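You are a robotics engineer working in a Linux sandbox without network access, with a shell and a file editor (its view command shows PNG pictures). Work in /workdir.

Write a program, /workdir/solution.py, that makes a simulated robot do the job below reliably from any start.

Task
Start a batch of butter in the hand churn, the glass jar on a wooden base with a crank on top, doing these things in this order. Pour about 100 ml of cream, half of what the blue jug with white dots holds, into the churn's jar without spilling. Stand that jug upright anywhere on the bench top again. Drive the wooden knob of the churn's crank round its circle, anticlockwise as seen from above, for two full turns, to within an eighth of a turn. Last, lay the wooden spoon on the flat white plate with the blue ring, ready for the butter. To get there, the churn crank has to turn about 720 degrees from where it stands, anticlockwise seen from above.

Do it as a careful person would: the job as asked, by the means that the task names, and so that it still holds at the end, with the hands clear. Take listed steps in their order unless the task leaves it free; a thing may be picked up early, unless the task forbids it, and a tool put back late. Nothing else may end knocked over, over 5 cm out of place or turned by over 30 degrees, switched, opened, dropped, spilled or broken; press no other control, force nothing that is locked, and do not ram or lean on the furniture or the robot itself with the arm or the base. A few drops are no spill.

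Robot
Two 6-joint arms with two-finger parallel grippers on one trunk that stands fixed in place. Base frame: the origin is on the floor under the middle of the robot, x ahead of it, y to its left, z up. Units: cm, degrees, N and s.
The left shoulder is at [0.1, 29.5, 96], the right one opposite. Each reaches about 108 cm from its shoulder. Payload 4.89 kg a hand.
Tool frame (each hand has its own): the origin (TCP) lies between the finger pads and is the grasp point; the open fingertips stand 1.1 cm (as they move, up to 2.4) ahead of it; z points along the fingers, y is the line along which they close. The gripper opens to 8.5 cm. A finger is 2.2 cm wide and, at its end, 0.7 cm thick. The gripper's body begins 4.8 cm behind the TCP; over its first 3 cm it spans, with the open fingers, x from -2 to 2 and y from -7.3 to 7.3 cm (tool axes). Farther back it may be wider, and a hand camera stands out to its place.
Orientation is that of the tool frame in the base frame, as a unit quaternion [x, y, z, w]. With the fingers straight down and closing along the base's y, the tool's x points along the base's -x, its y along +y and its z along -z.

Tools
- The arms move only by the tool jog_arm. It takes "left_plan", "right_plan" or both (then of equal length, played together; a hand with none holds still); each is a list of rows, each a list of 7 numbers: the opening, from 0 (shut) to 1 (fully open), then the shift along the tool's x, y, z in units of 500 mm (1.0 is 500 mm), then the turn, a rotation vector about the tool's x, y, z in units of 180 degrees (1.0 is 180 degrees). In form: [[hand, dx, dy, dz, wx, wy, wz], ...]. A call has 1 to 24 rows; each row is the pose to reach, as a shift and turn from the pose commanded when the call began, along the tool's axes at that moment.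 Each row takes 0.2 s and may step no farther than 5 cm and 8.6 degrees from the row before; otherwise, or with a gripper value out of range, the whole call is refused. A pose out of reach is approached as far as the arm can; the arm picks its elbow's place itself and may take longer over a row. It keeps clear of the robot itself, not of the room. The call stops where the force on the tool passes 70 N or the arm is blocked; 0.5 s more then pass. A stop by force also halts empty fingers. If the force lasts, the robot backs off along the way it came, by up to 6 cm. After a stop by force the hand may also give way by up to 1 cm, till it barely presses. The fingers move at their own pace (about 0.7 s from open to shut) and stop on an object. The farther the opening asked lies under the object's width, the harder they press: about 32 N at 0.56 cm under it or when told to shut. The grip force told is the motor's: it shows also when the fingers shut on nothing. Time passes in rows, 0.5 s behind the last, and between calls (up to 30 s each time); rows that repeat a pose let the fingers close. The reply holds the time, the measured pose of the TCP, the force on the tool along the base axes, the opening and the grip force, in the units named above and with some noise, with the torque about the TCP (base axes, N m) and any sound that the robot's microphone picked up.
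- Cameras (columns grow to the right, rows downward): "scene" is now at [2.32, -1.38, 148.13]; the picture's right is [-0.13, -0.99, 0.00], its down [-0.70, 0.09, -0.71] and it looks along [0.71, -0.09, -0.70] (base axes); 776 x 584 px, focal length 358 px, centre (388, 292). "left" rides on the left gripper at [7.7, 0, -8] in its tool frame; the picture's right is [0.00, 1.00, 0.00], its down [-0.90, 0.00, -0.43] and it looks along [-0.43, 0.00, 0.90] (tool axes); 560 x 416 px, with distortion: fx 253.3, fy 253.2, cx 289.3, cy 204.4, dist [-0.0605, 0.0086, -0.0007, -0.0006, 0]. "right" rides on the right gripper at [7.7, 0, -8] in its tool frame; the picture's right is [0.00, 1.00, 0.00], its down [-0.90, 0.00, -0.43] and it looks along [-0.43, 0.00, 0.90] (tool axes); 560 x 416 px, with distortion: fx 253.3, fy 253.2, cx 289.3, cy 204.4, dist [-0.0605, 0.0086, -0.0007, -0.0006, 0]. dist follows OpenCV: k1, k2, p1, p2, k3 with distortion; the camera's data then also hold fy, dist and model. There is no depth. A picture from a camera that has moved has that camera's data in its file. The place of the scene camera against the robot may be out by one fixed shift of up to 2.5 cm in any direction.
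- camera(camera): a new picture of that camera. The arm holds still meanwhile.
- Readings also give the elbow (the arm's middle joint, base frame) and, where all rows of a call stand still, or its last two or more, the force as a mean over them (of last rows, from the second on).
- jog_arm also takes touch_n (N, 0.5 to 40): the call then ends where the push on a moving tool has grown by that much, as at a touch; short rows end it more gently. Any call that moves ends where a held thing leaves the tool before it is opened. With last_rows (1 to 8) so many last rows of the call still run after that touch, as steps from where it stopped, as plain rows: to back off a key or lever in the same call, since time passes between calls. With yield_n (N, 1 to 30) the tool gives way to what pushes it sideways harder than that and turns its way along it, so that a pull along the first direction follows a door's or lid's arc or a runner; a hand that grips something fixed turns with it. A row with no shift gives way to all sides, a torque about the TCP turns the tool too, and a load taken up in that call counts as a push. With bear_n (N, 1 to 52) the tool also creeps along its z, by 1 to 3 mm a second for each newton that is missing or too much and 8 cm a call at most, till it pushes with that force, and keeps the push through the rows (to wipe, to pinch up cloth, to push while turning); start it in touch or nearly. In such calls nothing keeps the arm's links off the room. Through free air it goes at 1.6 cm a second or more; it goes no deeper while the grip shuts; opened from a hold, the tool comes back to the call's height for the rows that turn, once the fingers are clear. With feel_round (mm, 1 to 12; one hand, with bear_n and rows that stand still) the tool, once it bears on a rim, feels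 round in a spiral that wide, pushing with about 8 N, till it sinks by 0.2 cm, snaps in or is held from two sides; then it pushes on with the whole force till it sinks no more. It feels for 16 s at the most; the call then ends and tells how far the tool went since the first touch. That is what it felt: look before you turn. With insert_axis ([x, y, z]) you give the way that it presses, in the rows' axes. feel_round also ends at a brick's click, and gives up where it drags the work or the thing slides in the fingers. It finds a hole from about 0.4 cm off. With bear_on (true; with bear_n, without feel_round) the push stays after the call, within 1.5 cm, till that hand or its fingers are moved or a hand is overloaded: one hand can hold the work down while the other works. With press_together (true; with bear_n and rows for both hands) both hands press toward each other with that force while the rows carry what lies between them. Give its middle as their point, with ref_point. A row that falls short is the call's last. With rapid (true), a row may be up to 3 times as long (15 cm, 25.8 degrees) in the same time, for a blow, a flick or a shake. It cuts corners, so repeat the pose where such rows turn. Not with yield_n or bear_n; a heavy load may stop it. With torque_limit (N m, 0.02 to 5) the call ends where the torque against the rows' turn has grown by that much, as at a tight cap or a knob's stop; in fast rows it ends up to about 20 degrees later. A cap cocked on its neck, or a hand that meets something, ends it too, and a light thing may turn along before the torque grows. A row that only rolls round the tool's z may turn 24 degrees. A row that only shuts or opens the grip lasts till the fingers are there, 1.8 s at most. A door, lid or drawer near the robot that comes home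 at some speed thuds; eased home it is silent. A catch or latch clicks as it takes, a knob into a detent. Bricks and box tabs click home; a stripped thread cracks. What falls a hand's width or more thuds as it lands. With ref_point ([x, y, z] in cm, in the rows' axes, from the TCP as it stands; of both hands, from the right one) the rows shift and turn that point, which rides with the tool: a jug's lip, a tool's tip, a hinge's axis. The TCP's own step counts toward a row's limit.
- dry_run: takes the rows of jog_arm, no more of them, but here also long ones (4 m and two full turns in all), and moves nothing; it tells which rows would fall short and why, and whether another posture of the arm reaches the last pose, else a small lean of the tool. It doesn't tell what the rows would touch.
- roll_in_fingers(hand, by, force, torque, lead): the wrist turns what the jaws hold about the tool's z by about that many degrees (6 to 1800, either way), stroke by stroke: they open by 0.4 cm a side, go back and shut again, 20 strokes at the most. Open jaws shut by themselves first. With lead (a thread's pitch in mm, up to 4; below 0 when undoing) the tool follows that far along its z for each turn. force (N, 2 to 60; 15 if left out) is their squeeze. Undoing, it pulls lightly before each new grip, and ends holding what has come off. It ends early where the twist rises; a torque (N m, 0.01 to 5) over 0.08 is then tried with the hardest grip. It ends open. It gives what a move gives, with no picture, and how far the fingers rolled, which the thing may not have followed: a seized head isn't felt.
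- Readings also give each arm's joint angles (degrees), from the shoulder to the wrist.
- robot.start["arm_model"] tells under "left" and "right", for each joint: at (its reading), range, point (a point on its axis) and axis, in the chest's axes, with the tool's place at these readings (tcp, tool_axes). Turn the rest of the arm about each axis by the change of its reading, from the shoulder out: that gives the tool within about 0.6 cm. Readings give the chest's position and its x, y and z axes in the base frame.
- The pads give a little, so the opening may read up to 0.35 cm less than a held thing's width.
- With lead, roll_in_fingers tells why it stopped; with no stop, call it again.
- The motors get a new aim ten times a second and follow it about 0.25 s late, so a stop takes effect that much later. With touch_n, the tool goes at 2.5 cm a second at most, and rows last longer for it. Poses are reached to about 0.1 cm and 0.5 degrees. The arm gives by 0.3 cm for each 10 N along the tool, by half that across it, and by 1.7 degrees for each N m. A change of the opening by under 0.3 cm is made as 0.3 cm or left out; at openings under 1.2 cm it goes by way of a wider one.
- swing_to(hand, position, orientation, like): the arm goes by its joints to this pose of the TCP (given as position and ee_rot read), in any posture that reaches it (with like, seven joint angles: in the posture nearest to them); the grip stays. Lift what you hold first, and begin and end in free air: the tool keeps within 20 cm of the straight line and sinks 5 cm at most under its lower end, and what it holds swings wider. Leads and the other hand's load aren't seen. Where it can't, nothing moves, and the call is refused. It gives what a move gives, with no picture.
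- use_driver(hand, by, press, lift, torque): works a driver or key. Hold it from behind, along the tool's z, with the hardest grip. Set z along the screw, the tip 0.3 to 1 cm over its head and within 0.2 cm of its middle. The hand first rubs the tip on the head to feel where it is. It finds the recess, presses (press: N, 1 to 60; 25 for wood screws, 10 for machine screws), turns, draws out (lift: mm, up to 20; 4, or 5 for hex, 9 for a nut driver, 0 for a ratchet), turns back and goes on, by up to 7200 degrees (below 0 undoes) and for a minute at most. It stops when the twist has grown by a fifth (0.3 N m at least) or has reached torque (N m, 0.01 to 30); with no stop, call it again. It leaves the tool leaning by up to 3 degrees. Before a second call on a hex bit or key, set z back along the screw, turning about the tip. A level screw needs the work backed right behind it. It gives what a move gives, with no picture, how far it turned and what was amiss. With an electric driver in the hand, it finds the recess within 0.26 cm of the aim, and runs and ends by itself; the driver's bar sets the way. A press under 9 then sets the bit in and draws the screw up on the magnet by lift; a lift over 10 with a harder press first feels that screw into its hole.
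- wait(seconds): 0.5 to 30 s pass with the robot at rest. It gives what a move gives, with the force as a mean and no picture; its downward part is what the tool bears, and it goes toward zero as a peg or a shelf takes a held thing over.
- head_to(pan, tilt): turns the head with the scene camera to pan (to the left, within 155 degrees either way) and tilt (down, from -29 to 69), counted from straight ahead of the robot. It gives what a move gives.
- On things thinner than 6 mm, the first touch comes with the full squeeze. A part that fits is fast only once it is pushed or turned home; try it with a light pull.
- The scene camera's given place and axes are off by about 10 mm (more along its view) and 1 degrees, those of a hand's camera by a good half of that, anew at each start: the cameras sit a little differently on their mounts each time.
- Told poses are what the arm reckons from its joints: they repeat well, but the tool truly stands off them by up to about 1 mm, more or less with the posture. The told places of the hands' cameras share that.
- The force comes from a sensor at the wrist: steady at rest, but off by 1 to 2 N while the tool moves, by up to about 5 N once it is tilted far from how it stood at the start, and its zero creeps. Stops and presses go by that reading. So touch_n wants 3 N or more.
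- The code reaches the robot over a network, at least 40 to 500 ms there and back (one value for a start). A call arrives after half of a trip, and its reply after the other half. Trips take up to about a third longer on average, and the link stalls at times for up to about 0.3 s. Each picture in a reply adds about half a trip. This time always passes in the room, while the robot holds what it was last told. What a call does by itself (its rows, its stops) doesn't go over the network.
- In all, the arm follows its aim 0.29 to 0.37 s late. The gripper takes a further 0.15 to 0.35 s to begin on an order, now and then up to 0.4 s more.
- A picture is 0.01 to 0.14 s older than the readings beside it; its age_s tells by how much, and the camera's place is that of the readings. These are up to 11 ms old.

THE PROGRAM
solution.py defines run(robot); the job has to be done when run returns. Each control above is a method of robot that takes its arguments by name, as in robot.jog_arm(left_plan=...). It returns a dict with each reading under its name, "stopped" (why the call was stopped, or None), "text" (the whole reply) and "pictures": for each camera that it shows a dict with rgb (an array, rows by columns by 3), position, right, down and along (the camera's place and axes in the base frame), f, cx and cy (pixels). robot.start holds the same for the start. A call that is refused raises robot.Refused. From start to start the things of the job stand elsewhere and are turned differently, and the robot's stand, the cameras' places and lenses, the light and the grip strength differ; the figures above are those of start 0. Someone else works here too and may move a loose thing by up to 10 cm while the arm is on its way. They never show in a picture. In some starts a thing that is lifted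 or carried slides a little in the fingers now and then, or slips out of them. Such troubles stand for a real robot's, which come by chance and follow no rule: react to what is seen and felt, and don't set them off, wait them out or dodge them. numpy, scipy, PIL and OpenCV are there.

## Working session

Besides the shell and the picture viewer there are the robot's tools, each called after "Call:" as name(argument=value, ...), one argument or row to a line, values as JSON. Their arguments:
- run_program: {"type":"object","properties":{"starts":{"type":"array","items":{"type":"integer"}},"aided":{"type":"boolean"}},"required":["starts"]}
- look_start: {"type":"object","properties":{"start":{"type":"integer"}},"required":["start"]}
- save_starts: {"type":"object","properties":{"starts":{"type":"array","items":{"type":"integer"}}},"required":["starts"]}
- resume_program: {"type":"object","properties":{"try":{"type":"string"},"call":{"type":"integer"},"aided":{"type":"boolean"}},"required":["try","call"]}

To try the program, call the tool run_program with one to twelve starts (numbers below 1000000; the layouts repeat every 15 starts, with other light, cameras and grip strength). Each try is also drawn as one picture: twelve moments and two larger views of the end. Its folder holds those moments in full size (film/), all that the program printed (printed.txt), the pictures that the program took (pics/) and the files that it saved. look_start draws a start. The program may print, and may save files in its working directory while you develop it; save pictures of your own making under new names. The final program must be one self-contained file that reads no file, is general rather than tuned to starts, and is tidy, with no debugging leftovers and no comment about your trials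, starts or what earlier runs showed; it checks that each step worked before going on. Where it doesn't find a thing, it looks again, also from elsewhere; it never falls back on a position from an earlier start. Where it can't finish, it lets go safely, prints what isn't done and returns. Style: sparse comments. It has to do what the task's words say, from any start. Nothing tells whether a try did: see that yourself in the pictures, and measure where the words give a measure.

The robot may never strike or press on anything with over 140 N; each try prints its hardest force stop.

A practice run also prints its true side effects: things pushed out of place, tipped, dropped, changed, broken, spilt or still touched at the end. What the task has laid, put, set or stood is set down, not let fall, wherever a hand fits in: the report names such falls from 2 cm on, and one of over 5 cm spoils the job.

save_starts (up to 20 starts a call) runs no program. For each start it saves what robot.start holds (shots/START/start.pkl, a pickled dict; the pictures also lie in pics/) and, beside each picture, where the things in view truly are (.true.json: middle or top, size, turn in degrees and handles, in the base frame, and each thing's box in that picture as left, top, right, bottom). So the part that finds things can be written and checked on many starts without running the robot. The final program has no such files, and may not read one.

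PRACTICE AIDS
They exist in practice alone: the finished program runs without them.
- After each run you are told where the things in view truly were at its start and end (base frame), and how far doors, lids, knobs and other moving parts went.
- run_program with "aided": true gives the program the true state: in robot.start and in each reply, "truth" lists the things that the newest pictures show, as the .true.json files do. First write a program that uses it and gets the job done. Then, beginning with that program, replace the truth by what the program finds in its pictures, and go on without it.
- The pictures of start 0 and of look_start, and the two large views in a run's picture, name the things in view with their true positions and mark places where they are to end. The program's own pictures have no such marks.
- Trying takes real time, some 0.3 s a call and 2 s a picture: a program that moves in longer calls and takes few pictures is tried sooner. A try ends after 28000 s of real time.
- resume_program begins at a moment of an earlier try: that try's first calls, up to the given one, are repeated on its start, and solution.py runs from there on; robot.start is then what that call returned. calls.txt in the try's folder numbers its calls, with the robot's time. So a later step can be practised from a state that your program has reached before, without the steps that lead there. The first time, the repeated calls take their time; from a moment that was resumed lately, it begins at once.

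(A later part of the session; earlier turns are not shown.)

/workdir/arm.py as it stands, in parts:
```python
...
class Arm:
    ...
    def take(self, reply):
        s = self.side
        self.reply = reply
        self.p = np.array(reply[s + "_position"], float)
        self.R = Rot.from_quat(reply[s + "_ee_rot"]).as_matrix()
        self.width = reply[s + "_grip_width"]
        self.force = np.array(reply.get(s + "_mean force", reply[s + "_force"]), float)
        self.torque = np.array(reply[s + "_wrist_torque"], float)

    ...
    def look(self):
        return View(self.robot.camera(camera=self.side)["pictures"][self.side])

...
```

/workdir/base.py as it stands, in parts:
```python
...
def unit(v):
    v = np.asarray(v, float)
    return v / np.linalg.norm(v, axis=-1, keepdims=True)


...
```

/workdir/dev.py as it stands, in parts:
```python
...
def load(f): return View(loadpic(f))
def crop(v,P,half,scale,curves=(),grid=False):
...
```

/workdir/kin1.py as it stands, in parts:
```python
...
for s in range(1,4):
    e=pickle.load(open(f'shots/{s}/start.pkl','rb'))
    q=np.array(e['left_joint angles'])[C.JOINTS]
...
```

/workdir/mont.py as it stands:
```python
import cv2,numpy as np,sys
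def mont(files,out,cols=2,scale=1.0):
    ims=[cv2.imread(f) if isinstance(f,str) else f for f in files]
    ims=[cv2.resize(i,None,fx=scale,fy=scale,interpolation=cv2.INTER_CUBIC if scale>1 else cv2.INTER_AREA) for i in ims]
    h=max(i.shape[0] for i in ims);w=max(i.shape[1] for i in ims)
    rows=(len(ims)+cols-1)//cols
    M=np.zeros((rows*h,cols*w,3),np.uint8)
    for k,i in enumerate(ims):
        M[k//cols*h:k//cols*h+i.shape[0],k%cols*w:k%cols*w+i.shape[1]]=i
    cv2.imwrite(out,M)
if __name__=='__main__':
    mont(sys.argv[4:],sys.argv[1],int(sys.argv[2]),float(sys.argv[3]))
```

View /workdir/v/a.png

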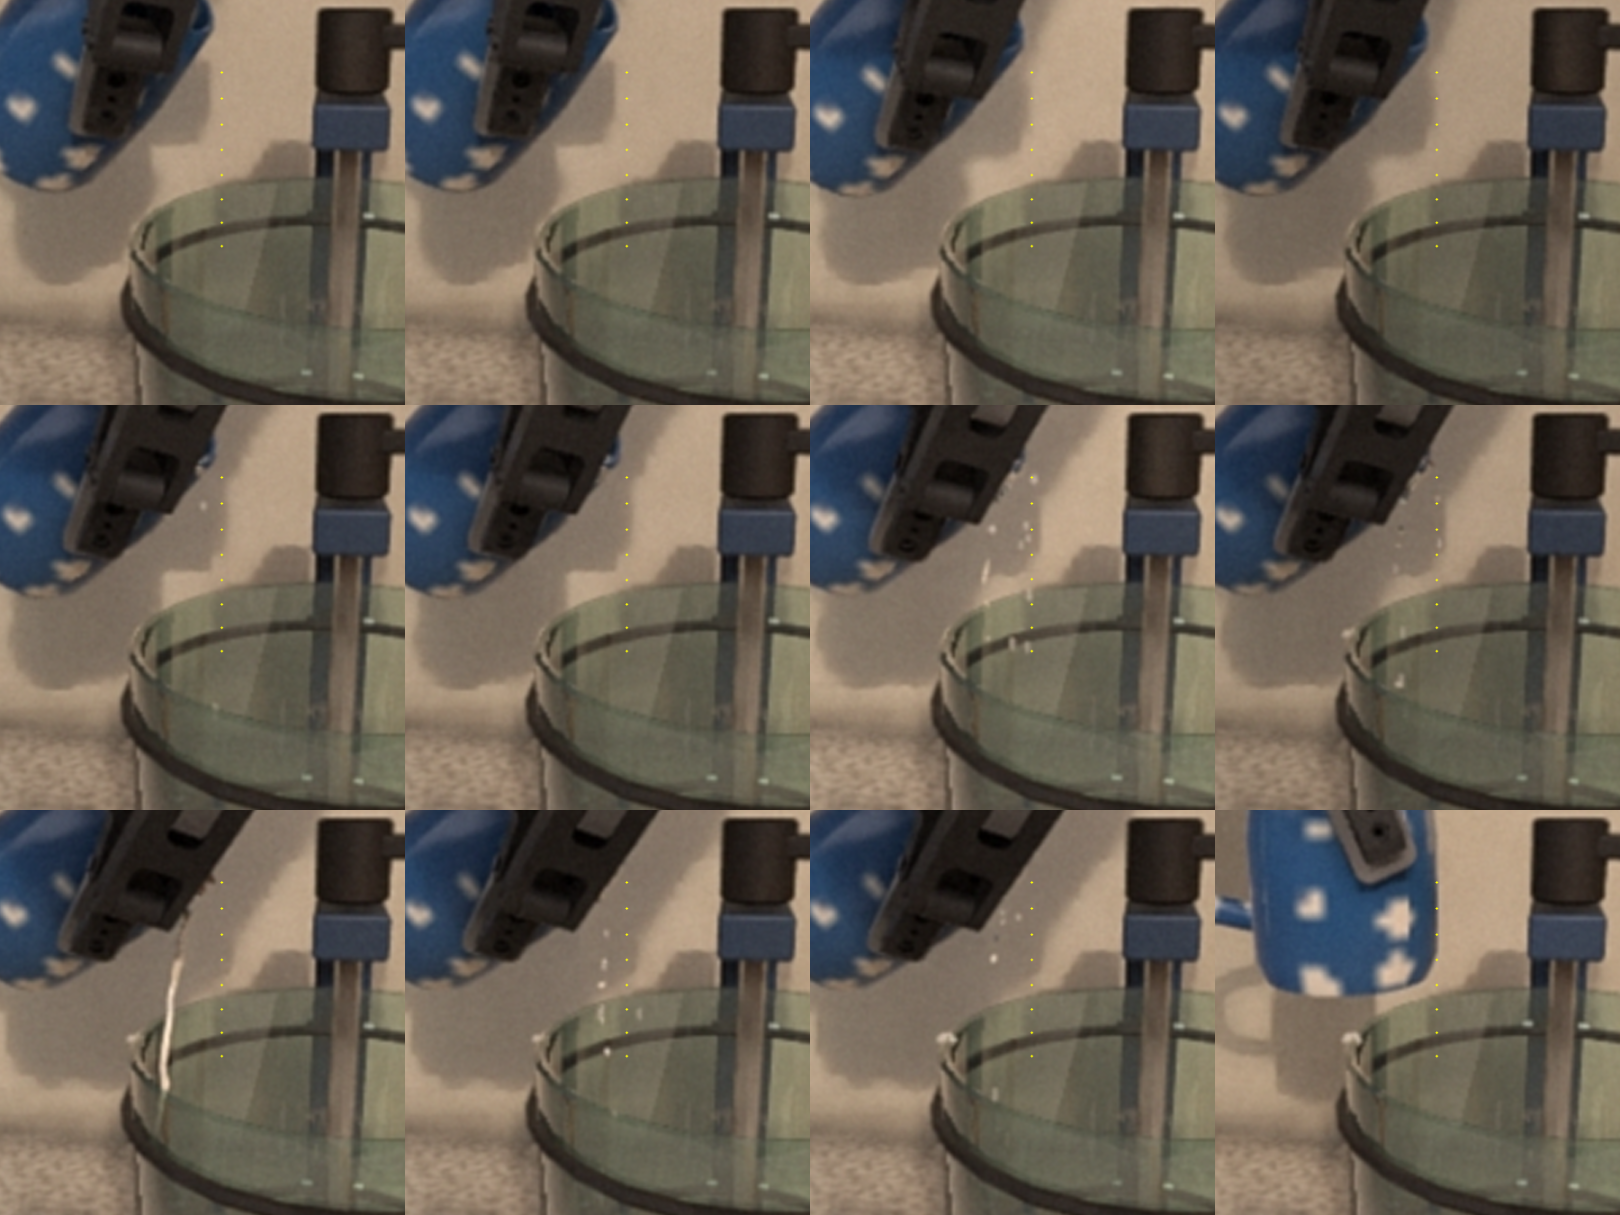

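```bash
cd /workdir; cat > t.py <<'EOF'
from dev import *
ims=[]
for f,s in [('runs/005_start0/pics/004_left',None),('shots/3/pics/000_right',3),('shots/8/pics/000_left',8)]:
    v=load(f)
    R=np.array([[0,1,0],[-0.9026,0,-0.4305],[-0.4305,0,0.9026]]).T@v.R   # rows: tool axes
    p=v.c-R.T@[7.7,0,-8]
    for sg in (-1,1):
        pts=np.array([[x,sg*y,z] for x in(-1.1,1.1) for y in (4.265,4.965) for z in (1.1,-2.65)])
        ims.append(crop(v,p+np.array([0,sg*4.6,-0.5])@R,50,5,[p+pts@R],grid=True))
mont(ims,'v/a.png',2)
EOF
python t.py
```

```text
(no output)
```

View /workdir/v/a.png

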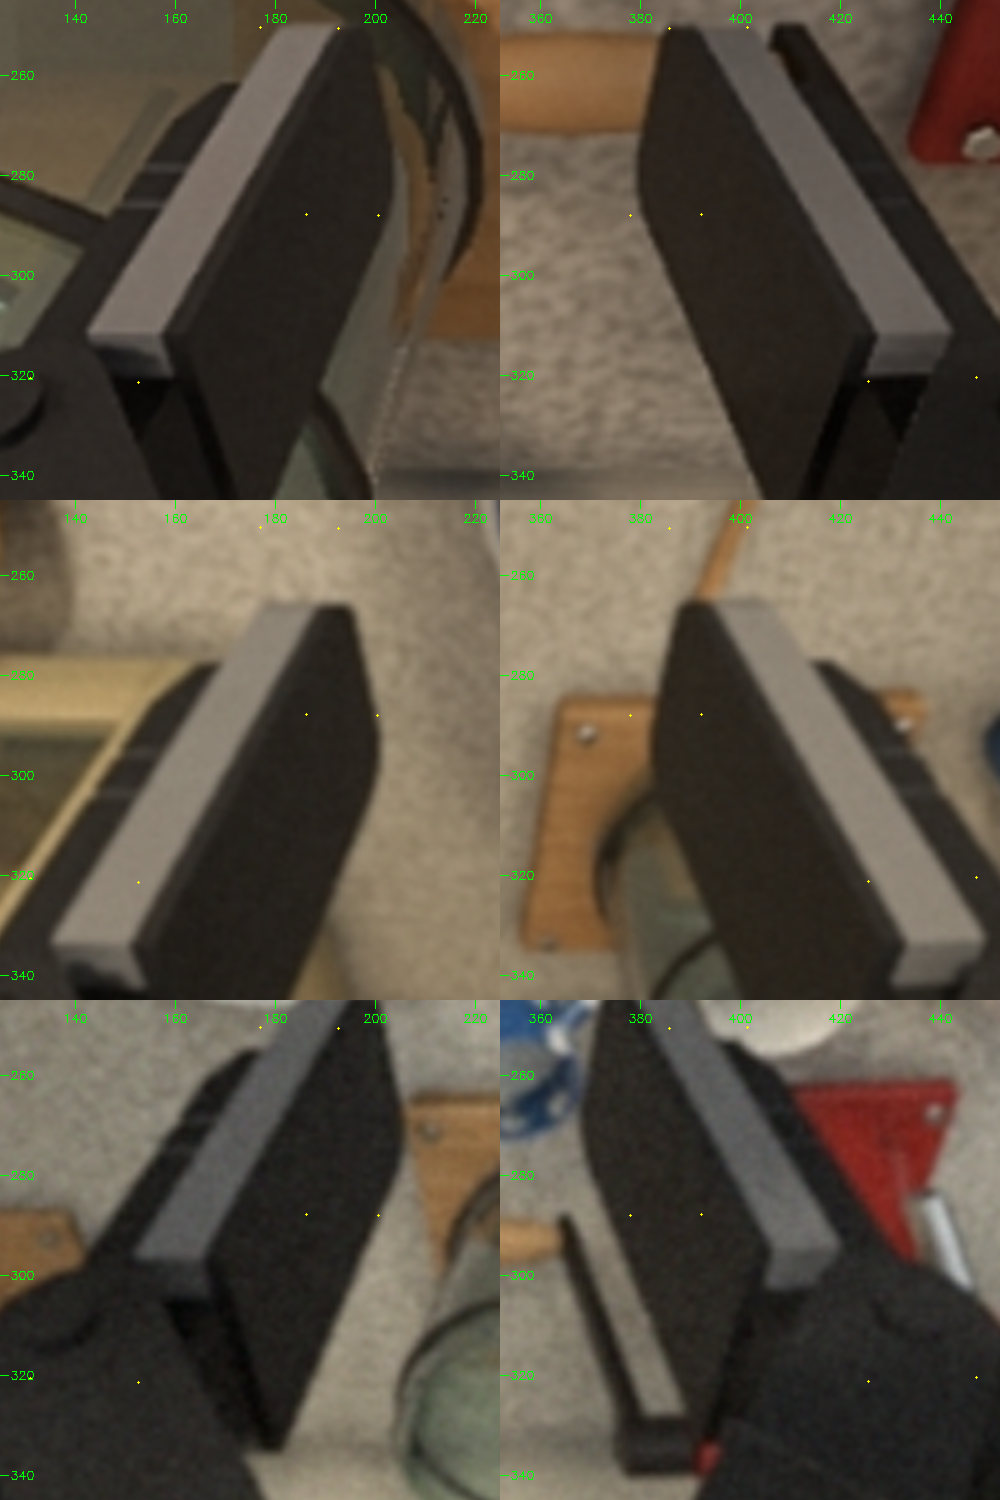

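```bash
cd /workdir; cat > cam.py <<'EOF'


class View:
    """A picture with its camera; mount is the camera's offset in its own axes (cm, degrees)."""

    def __init__(self, pic, mount=np.zeros(6)):
        self.rgb = cv2.GaussianBlur(np.asarray(pic["rgb"])[:, :, :3].astype(np.float32), (0, 0), 0.7)
        self.told = np.array(pic["position"], float), np.array([pic["right"], pic["down"], pic["along"]], float)
        self.K = np.array([[pic["f"], 0, pic["cx"]], [0, pic.get("fy", pic["f"]), pic["cy"]], [0, 0, 1.0]])
        self.dist = np.array(pic.get("dist", np.zeros(5)), float)
        self.place(mount)
        log = np.log(self.rgb + 12)
        self.light = log.mean(2)
        self.red = log[:, :, 0] - log[:, :, 2]

    def place(self, mount):
        c, R = self.told
        self.c, self.R = c + mount[:3] @ R, Rot.from_rotvec(np.radians(mount[3:])).as_matrix() @ R
        return self

    def project(self, P):
        X = (np.asarray(P, float) - self.c) @ self.R.T
        z = np.maximum(X[..., 2], 1e-3)
        x, y = X[..., 0] / z, X[..., 1] / z
        k1, k2, p1, p2, k3 = self.dist
        r2 = np.minimum(x * x + y * y, 3.0)
        g = 1 + r2 * (k1 + r2 * (k2 + r2 * k3))
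        u = x * g + 2 * p1 * x * y + p2 * (r2 + 2 * x * x)
        v = y * g + p1 * (r2 + 2 * y * y) + 2 * p2 * x * y
        return np.stack([self.K[0, 0] * u + self.K[0, 2], self.K[1, 1] * v + self.K[1, 2]], -1)

    def rays(self, uv):
        n = cv2.undistortPoints(np.asarray(uv, float).reshape(-1, 1, 2), self.K, self.dist).reshape(-1, 2)
        return unit(np.c_[n, np.ones(len(n))] @ self.R)

    def onto(self, uv, z):
        d = self.rays(uv)
        return self.c + d * ((z - self.c[2]) / d[:, 2])[:, None]

    def normals(self, P, along, out):
        """Pixels of edge points, and the edge's normals in the picture, on the side of out."""
        uv = self.project(P)
        n = unit((self.project(P + 0.01 * along) - uv)[..., ::-1] * [1, -1] + 1e-12)
        return uv, n * np.sign(np.sum(n * (self.project(P + 0.01 * out) - uv), -1))[..., None]


def sample(image, uv, outside=np.nan):
    flat = np.clip(uv, -9, 5000).astype(np.float32).reshape(-1, 2)
    size = len(flat)
    flat = np.resize(flat, (size // 1000 + 1, 1000, 2))
    got = cv2.remap(image, flat, None, cv2.INTER_LINEAR, borderMode=cv2.BORDER_CONSTANT, borderValue=(outside,) * 4)
    return got.reshape(-1, *image.shape[2:])[:size].reshape(uv.shape[:-1] + image.shape[2:])


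def seek(image, uv, n, reach, least):
    """Along each normal, the offset of the steepest rise of the image, and whether there is one."""
    s = np.arange(-reach - 1.5, reach + 1.6, 0.5)
    line = sample(image, uv[:, None] + n[:, None] * s[:, None])
    rise = np.nan_to_num(line[:, 4:] - line[:, :-4], nan=-1.0)
    s = s[2:-2]
    k = np.argmax(rise[:, 1:-1] * (1 - 0.3 * (s[1:-1] / reach) ** 2), 1) + 1
    a, b, c = (rise[np.arange(len(k)), k + j] for j in (-1, 0, 1))
    shift = np.clip(0.5 * (c - a) / np.maximum(2 * b - a - c, 1e-6), -1, 1)
    return s[k] + 0.5 * shift, b > least


def fit_edges(outline, x, spread, reaches, least):
    """Fit the parameters x, good to about spread, of outline(x): a list of (image, pixels, normals).

    Returns them with the share of the outline that lies on an edge.
    """
    first = x = np.array(x, float)
    for reach in reaches:
        found = []
        for image, uv, n in outline(x):
            offset, ok = seek(image, uv, n, reach, least)
            found.append((uv + n * offset[:, None], n, ok))
        at, n, ok = (np.concatenate(f) for f in zip(*found))

        def misses(x):
            return np.sum((np.concatenate([o[1] for o in outline(x)]) - at) * n, 1)[ok]

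        x = least_squares(lambda x: np.r_[misses(x), 0.5 * (x - first) / spread], x, loss="cauchy",
                          f_scale=max(0.5, reach / 5), x_scale=spread, max_nfev=12, diff_step=None).x
    return x, np.sum(np.abs(misses(x)) < 1.0) / len(ok)


def segment(a, b, out, count):
    a, b = np.array(a, float), np.array(b, float)
    t = (np.arange(count)[:, None] + 0.5) / count
    return np.stack([a + (b - a) * t, np.tile(unit(b - a), (count, 1)), np.tile(out, (count, 1))])


def finger_edges(width):
    """Edges of the open fingers' pads in the tool frame: points, directions, and the way to the brighter side."""
    w = width / 2
    one = np.concatenate([
        segment((1.1, w + 0.14, 0.9), (1.1, w + 0.14, -2.5), (0, 1, 0), 14),
        segment((1.1, w + 0.72, 0.0), (1.1, w + 0.72, -2.5), (0, -1, 0), 10),
        segment((1.1, w + 0.2, -2.65), (1.1, w + 0.66, -2.65), (0, 0, 1), 5),
        segment((1.1, w + 0.02, 1.1), (1.1, w + 0.14, 1.1), (0, 0, 1), 3),
        segment((0.8, w, 1.1), (-0.7, w, 1.1), (0, 0, 1), 8),
        segment((-1.1, w, 0.6), (-1.1, w, -2.0), (-1, 0, 0), 12)], 1)
    return np.concatenate([one, one * [1, -1, 1]], 1)
EOF
cat > t.py <<'EOF'
from dev import *
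import time
def edges(g):
    w=8.53/2+g[0]; z=1.1+g[1]; X=1.1+g[2]
    one = np.concatenate([
        segment((X, w + 0.14+g[3], z-.2), (X, w + 0.14+g[3], z-3.6), (0, 1, 0), 14),
        segment((X, w + 0.72+g[4], z-1.1), (X, w + 0.72+g[4], z-3.6), (0, -1, 0), 10),
        segment((X, w + 0.25, z-3.75+g[5]), (X, w + 0.66, z-3.75+g[5]), (0, 0, 1), 5),
        segment((X, w + 0.04, z+g[6]), (X, w + 0.16, z+g[6]), (0, 0, 1), 3),
        segment((0.8, w+g[7], z), (-0.6, w+g[7], z), (0, 0, 1), 8),
        segment((-1.1, w+g[8], z-.6), (-1.1, w+g[8], z-3.1), (-1, 0, 0), 12)], 1)
    return np.concatenate([one, one * [1, -1, 1]], 1)
def calib(v,p,R,E):
    P,T,O=E[0]@R.T+p,E[1]@R.T,E[2]@R.T
    v.place(np.zeros(6))
    uv,n=v.normals(P,T,O)
    g=np.arange(-1.8,1.81,0.1); S=np.stack(np.meshgrid(g,g,np.arange(-1.8,1.81,0.3)),-1).reshape(-1,3)
    U=v.project(P-(S@v.R)[:,None])
    sc=np.clip(sample(v.light,U+2*n,0)-sample(v.light,U-2*n,0),-0.4,0.4).mean(1)
    x0=np.r_[S[sc.argmax()],0,0,0]
    x,q=fit_edges(lambda x:[(v.light,*v.place(x).normals(P,T,O))],x0,np.array([1,1,1,.25,.25,.5]),(4,2,2),0.08)
    uv,n=v.place(x).normals(P,T,O); off,ok=seek(v.light,uv,n,3,0.08)
    return x,q,x0,np.where(ok,off,np.nan)
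X=[];OF=[];ims=[]
G=np.array([0,0,0,0,0,0,0,0,0.])
for s in range(20):
    d=pickle.load(open(f'shots/{s}/start.pkl','rb'))
    for c in ('left','right'):
        v=View(d['pictures'][c]); R=Rot.from_quat(d[c+'_ee_rot']).as_matrix(); p=np.array(d[c+'_position'])
        x,q,x0,off=calib(v,p,R,edges(G)); X.append(x); OF.append(off)
        if s<8: print(s,c,x,round(q,2),x0[:3])
print(np.mean(X,0),np.std(X,0)); print(np.nanmedian(OF,0).reshape(2,-1).round(1))
EOF
time python t.py
```

```text
0 left [-0.12 -0.28 -0.22  2.28 -0.13  0.4 ] 0.78 [-0.1  0.  -0.3]
0 right [ 0.14  0.06  0.9   0.41 -0.29  0.33] 0.74 [0.2 0.1 0.9]
1 left [ 0.25 -0.5   0.26 -0.33  0.1  -0.09] 0.83 [ 0.2 -0.6  0.3]
1 right [ 0.38 -0.25 -1.24 -0.41 -0.35 -0.09] 0.9 [ 0.4 -0.4 -1.2]
2 left [-0.54  0.38 -0.38 -0.01 -0.06  0.11] 0.75 [-0.5  0.3 -0.3]
2 right [-0.15 -0.08  0.55 -0.01 -0.6   0.19] 0.77 [ 0.  -0.2  0.6]
3 left [ 0.5   0.27 -0.46 -0.04  0.02 -0.33] 0.78 [ 0.5  0.2 -0.3]
3 right [-0.01 -0.42  0.02 -0.09  0.08 -0.13] 0.85 [ 0.  -0.4  0. ]
4 left [-0.09 -0.26 -0.22 -0.17 -0.66  0.1 ] 0.74 [ 0.1 -0.3 -0.3]
4 right [-0.24  0.23 -0.11 -0.35 -0.03 -0.1 ] 0.86 [-0.2  0.1  0. ]
5 left [-0.03  0.42 -0.41 -1.17  0.06  0.2 ] 0.88 [ 0.   0.1 -0.3]
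5 right [ 0.27 -0.33  0.01  0.46  0.06 -0.45] 0.76 [ 0.2 -0.3  0. ]
6 left [ 0.02  0.57  0.48 -0.19 -0.02 -0.02] 0.59 [0.  0.5 0.3]
6 right [ 0.47 -0.31 -0.49  1.75 -0.25  0.21] 0.83 [ 0.5 -0.1 -0.6]
7 left [-0.47  0.58 -0.24 -0.63  0.04  0.35] 0.84 [-0.4  0.5 -0.3]
7 right [ 0.31 -0.41 -0.21 -0.22 -0.74 -0.1 ] 0.81 [ 0.4 -0.5 -0.3]
[ 0.01  0.07 -0.15 -0.14 -0.11  0.03] [0.29 0.33 0.6  0.64 0.3  0.33]
[[-0.2  0.1  0.1  0.1  0.1  0.1  0.1  0.1  0.1  0.1  0.   0.  -0.  -0.1  0.9  0.7  0.7  0.8  0.9  0.9  0.9  1.   1.1  1.2  0.3  0.2  0.2  0.2 -0.3 -3.5 -3.5 -3.5 -0.2
  -0.2 -0.1 -0.2 -0.1 -0.1 -0.  -0.  -0.3 -0.3 -0.3 -0.3 -0.4 -0.3 -0.4 -0.4 -0.4 -0.3 -0.3 -0.4]
 [-0.3  0.1  0.1  0.1  0.1  0.1  0.   0.   0.1  0.   0.   0.  -0.  -0.1  0.9  0.8  0.8  0.8  1.   0.9  1.   1.1  1.2  1.3  0.2  0.1  0.1  0.1 -0.2 -3.5 -3.5 -3.5 -0.1
  -0.1 -0.  -0.1 -0.  -0.  -0.   0.  -0.6 -0.6 -0.6 -0.6 -0.6 -0.5 -0.5 -0.4 -0.5 -0.4 -0.4 -0.4]]
real	0m10.375s
user	0m9.089s
sys	0m1.869s
```

Call:
save_starts(
  starts=[20,21,22,23,24,25,26,27,28,29,30,31,32,33,34,35,36,37,38,39],
)

```text
shots/20: start.pkl, pics/000_scene.true.json, pics/000_right.true.json, pics/000_left.true.json
shots/21: start.pkl, pics/000_scene.true.json, pics/000_right.true.json, pics/000_left.true.json
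shots/22: start.pkl, pics/000_scene.true.json, pics/000_right.true.json, pics/000_left.true.json
shots/23: start.pkl, pics/000_scene.true.json, pics/000_right.true.json, pics/000_left.true.json
shots/24: start.pkl, pics/000_scene.true.json, pics/000_right.true.json, pics/000_left.true.json
shots/25: start.pkl, pics/000_scene.true.json, pics/000_right.true.json, pics/000_left.true.json
shots/26: start.pkl, pics/000_scene.true.json, pics/000_right.true.json, pics/000_left.true.json
shots/27: start.pkl, pics/000_scene.true.json, pics/000_right.true.json, pics/000_left.true.json
shots/28: start.pkl, pics/000_scene.true.json, pics/000_right.true.json, pics/000_left.true.json
shots/29: start.pkl, pics/000_scene.true.json, pics/000_right.true.json, pics/000_left.true.json
shots/30: start.pkl, pics/000_scene.true.json, pics/000_right.true.json, pics/000_left.true.json
shots/31: start.pkl, pics/000_scene.true.json, pics/000_right.true.json, pics/000_left.true.json
shots/32: start.pkl, pics/000_scene.true.json, pics/000_right.true.json, pics/000_left.true.json
shots/33: start.pkl, pics/000_scene.true.json, pics/000_right.true.json, pics/000_left.true.json
shots/34: start.pkl, pics/000_scene.true.json, pics/000_right.true.json, pics/000_left.true.json
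shots/35: start.pkl, pics/000_scene.true.json, pics/000_right.true.json, pics/000_left.true.json
shots/36: start.pkl, pics/000_scene.true.json, pics/000_right.true.json, pics/000_left.true.json
shots/37: start.pkl, pics/000_scene.true.json, pics/000_right.true.json, pics/000_left.true.json
shots/38: start.pkl, pics/000_scene.true.json, pics/000_right.true.json, pics/000_left.true.json
shots/39: start.pkl, pics/000_scene.true.json, pics/000_right.true.json, pics/000_left.true.json
```

Call:
save_starts(
  starts=[40,41,42,43,44,45,46,47,48,49,50,51,52,53,54,55,56,57,58,59],
)

```text
shots/40: start.pkl, pics/000_scene.true.json, pics/000_right.true.json, pics/000_left.true.json
shots/41: start.pkl, pics/000_scene.true.json, pics/000_right.true.json, pics/000_left.true.json
shots/42: start.pkl, pics/000_scene.true.json, pics/000_right.true.json, pics/000_left.true.json
shots/43: start.pkl, pics/000_scene.true.json, pics/000_right.true.json, pics/000_left.true.json
shots/44: start.pkl, pics/000_scene.true.json, pics/000_right.true.json, pics/000_left.true.json
shots/45: start.pkl, pics/000_scene.true.json, pics/000_right.true.json, pics/000_left.true.json
shots/46: start.pkl, pics/000_scene.true.json, pics/000_right.true.json, pics/000_left.true.json
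shots/47: start.pkl, pics/000_scene.true.json, pics/000_right.true.json, pics/000_left.true.json
shots/48: start.pkl, pics/000_scene.true.json, pics/000_right.true.json, pics/000_left.true.json
shots/49: start.pkl, pics/000_scene.true.json, pics/000_right.true.json, pics/000_left.true.json
shots/50: start.pkl, pics/000_scene.true.json, pics/000_right.true.json, pics/000_left.true.json
shots/51: start.pkl, pics/000_scene.true.json, pics/000_right.true.json, pics/000_left.true.json
shots/52: start.pkl, pics/000_scene.true.json, pics/000_right.true.json, pics/000_left.true.json
shots/53: start.pkl, pics/000_scene.true.json, pics/000_right.true.json, pics/000_left.true.json
shots/54: start.pkl, pics/000_scene.true.json, pics/000_right.true.json, pics/000_left.true.json
shots/55: start.pkl, pics/000_scene.true.json, pics/000_right.true.json, pics/000_left.true.json
shots/56: start.pkl, pics/000_scene.true.json, pics/000_right.true.json, pics/000_left.true.json
shots/57: start.pkl, pics/000_scene.true.json, pics/000_right.true.json, pics/000_left.true.json
shots/58: start.pkl, pics/000_scene.true.json, pics/000_right.true.json, pics/000_left.true.json
shots/59: start.pkl, pics/000_scene.true.json, pics/000_right.true.json, pics/000_left.true.json
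```

```bash
cd /workdir; cat > cal.py <<'EOF'
from dev import *
from scipy.sparse import lil_matrix
w=8.53/2
SEG=[[(1.1,w+0.14,0.8),(1.1,w+0.14,-2.3),(0,1,0),14],
     [(1.1,w+0.69,0.0),(1.1,w+0.69,-2.3),(0,-1,0),10],
     [(1.1,w+0.22,-2.2),(1.1,w+0.6,-2.2),(0,0,1),0],
     [(1.1,w+0.04,0.95),(1.1,w+0.16,0.95),(0,0,1),4],
     [(0.7,w,1.1),(-0.6,w,1.1),(0,0,1),8],
     [(-1.1,w+0.01,0.4),(-1.1,w+0.01,-2.0),(-1,0,0),12],
     [(-1.5,1.0,-2.9),(-1.5,2.0,-2.9),(0,0,1),8]]
SEG=[s for s in SEG if s[3]]
data=[]
for s in range(60):
    d=pickle.load(open(f'shots/{s}/start.pkl','rb'))
    for c in ('left','right'):
        data.append((View(d['pictures'][c]),np.array(d[c+'_position']),Rot.from_quat(d[c+'_ee_rot']).as_matrix()))
v,p,R=data[0]
for z in (-4.8,-5.3):
  d=v.rays([(345,388)])[0]@R; c=(v.c-p)@R; print('palm',c+d*(z-c[2])/d[2])
d=v.rays([(345,388)])[0]@R; P=c+d*(-4.8-c[2])/d[2]; SEG[-1][0]=(P[0],P[1]-0.3,P[2]); SEG[-1][1]=(P[0],P[1]+0.15,P[2])
def edges(g):
    one=np.concatenate([segment(np.array(a)+g[i],np.array(b)+g[i],o,n) for i,(a,b,o,n) in enumerate(SEG)],1)
    return np.concatenate([one,one*[1,-1,1]],1)
SP=np.array([.35,.35,.6,.35,.35,.35])
def calib(v,p,R,E,x0=None):
    P,T,O=E[0]@R.T+p,E[1]@R.T,E[2]@R.T
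    v.place(np.zeros(6))
    if x0 is None:
        uv,n=v.normals(P,T,O)
        g=np.arange(-1.5,1.51,0.1); S=np.stack(np.meshgrid(g,g,np.arange(-2.1,2.11,0.3)),-1).reshape(-1,3)
        U=v.project(P-(S@v.R)[:,None])
        sc=np.clip(sample(v.light,U+2*n,0)-sample(v.light,U-2*n,0),-0.4,0.4).mean(1)
        x0=np.r_[S[sc.argmax()],0,0,0]
    x,q=fit_edges(lambda x:[(v.light,*v.place(x).normals(P,T,O))],np.r_[x0[:3],0,0,0],np.array([1,1,1,.2,.2,.3]),(5,2,2),0.1)
    uv,n=v.place(x).normals(P,T,O); off,ok=seek(v.light,uv,n,5,0.1)
    return x,q,uv+n*off[:,None],n,ok,off
g=np.zeros((len(SEG),3)); X=[None]*len(data)
for it in range(3):
    E=edges(g); res=[calib(*d,E,x) for d,x in zip(data,X)]; X=np.array([r[0] for r in res])
    print('q',np.percentile([r[1] for r in res],[0,5,50]),X.mean(0),X.std(0))
    print(np.nanmedian([np.where(r[4],r[5],np.nan) for r in res],0).reshape(2,-1).round(1))
    m=E.shape[1]
    def f(z):
        E=edges(z[:g.size].reshape(-1,3)); out=[]
        for (v,p,R),x,r in zip(data,z[g.size:].reshape(-1,6),res):
            e=np.sum((v.place(x).project(E[0]@R.T+p)-r[2])*r[3],1)*r[4]
            out.append(np.r_[np.sign(e)*np.sqrt(np.log1p((e/0.4)**2)),x/SP])
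        return np.r_[np.concatenate(out),z[:g.size]/np.repeat([.1]*(len(SEG)-1)+[1],3)]
    J=lil_matrix((len(data)*(m+6)+g.size,g.size+X.size)); J[:,:g.size]=1
    for i in range(len(data)): J[i*(m+6):(i+1)*(m+6),g.size+6*i:g.size+6*i+6]=1
    z=least_squares(f,np.r_[g.ravel(),X.ravel()],jac_sparsity=J,max_nfev=25,x_scale=0.1).x
    g=z[:g.size].reshape(-1,3); X=z[g.size:].reshape(-1,6); print(X.mean(0),X.std(0),X[0])
for s,d in zip(SEG,g): print((np.array(s[0])+d-[0,w,0]).round(3),(np.array(s[1])+d-[0,w,0]).round(3))
EOF
time python cal.py
```

```text
palm [ 1.68  1.18 -4.8 ]
palm [ 2.64  0.98 -5.3 ]
q [0.19 0.75 0.79] [-0.02 -0.11  0.15  0.63 -0.11  0.08] [0.32 0.37 0.52 0.78 0.3  0.28]
[[-0.1 -0.1 -0.1 -0.1 -0.1 -0.1  0.   0.   0.1  0.1  0.2  0.2  0.2  0.2  0.3  0.2  0.2  0.2  0.1  0.1  0.1  0.   0.  -0.  -0.2 -0.5 -1.1 -1.8  0.6  0.4  0.4  0.4  1.
   0.9  0.5  0.8 -0.1 -0.1 -0.1 -0.2 -0.2 -0.2 -0.2 -0.2 -0.2 -0.3 -0.3 -0.3 -0.1 -0.1 -0.1 -0.1 -0.1 -0.1 -0.1 -0. ]
 [-0.2 -0.1 -0.2 -0.1 -0.1 -0.  -0.   0.   0.1  0.1  0.1  0.2  0.2  0.2  0.4  0.3  0.3  0.3  0.3  0.2  0.2  0.1  0.1  0.  -0.1 -0.2 -0.3 -1.5  1.3  1.2  1.3  1.3  1.2
   1.2  1.1  1.  -0.3 -0.3 -0.3 -0.3 -0.2 -0.3 -0.3 -0.2 -0.3 -0.3 -0.3 -0.4  0.   0.  -0.  -0.  -0.  -0.  -0.1 -0.1]]
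[-0.02  0.02  0.06  0.04 -0.13  0.05] [0.31 0.37 0.56 0.45 0.28 0.3 ] [-0.05  0.06 -0.31  0.33  0.11  0.03]
q [0.76 0.82 0.86] [-0.02 -0.1   0.12  0.67 -0.12  0.03] [0.32 0.36 0.54 0.72 0.27 0.3 ]
[[-0.3 -0.2 -0.2 -0.2 -0.1 -0.1 -0.  -0.  -0.   0.1  0.1  0.1  0.2  0.2  0.  -0.  -0.  -0.  -0.1 -0.1 -0.1 -0.2 -0.2 -0.2  0.1  0.1  0.  -0.1 -0.3  0.3  0.2  0.2  0.1
   0.1  0.2  0.1  0.1  0.1  0.1  0.1  0.1  0.1  0.1  0.   0.   0.  -0.  -0.1 -3.5 -3.  -2.3 -1.5 -0.9 -0.1  0.7  1.2]
 [-0.4 -0.3 -0.3 -0.2 -0.2 -0.2 -0.1 -0.1 -0.   0.   0.1  0.1  0.2  0.2  0.1  0.1  0.   0.  -0.   0.1 -0.1 -0.1 -0.1 -0.1  0.1  0.1  0.  -0.1 -0.3  0.2  0.2  0.2  0.2
   0.2  0.1  0.1 -0.  -0.  -0.  -0.  -0.  -0.1 -0.  -0.  -0.  -0.  -0.  -0.1 -3.5 -3.  -2.2 -1.5 -0.7 -0.1  0.5  1.4]]
[-0.01  0.03  0.05  0.08 -0.1   0.  ] [0.34 0.38 0.56 0.33 0.28 0.3 ] [-0.06  0.19 -0.43 -0.2  -0.12 -0.32]
q [0.74 0.79 0.84] [-0.02  0.03  0.04  0.04 -0.13  0.01] [0.33 0.36 0.57 0.25 0.29 0.3 ]
[[-3.  -0.5  0.  -0.  -0.  -0.   0.  -0.   0.   0.   0.   0.   0.   0.  -0.  -0.1 -0.1 -0.1  0.  -0.1 -0.  -0.   0.   0.   0.   0.1  0.1  0.1 -0.  -0.1 -0.  -0.  -0.
  -0.  -0.  -0.  -0.  -0.   0.   0.   0.   0.   0.1  0.1  0.1  0.1  0.1  0.1  nan  nan  nan  nan  nan  nan  nan  nan]
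 [-3.1 -0.5 -0.  -0.1 -0.  -0.  -0.  -0.  -0.  -0.  -0.   0.   0.   0.   0.  -0.  -0.  -0.   0.1 -0.   0.1  0.   0.1  0.1  0.   0.1  0.1  0.  -0.  -0.  -0.  -0.  -0.
  -0.  -0.  -0.  -0.1 -0.1 -0.1 -0.1 -0.1 -0.1 -0.1 -0.  -0.   0.   0.   0.   nan  nan  nan  nan  nan  nan  nan  nan]]
[-0.02  0.03  0.03  0.01 -0.14  0.01] [0.31 0.36 0.57 0.28 0.29 0.3 ] [-0.04  0.08 -0.34  0.22  0.11  0.  ]
[ 1.23  0.06 -0.04] [ 1.23  0.06 -3.14]
[1.21 0.6  0.52] [ 1.21  0.6  -1.78]
[1.09 0.07 0.86] [1.09 0.19 0.86]
[ 0.61 -0.05  1.04] [-0.69 -0.05  1.04]
[-0.95 -0.05  0.91] [-0.95 -0.05 -1.49]
[ 1.64 -3.79 -4.81] [ 1.64 -3.34 -4.81]/workdir/cal.py:41: RuntimeWarning: All-NaN slice encountered
  print(np.nanmedian([np.where(r[4],r[5],np.nan) for r in res],0).reshape(2,-1).round(1))

real	0m47.119s
user	0m58.233s
sys	0m3.470s
```

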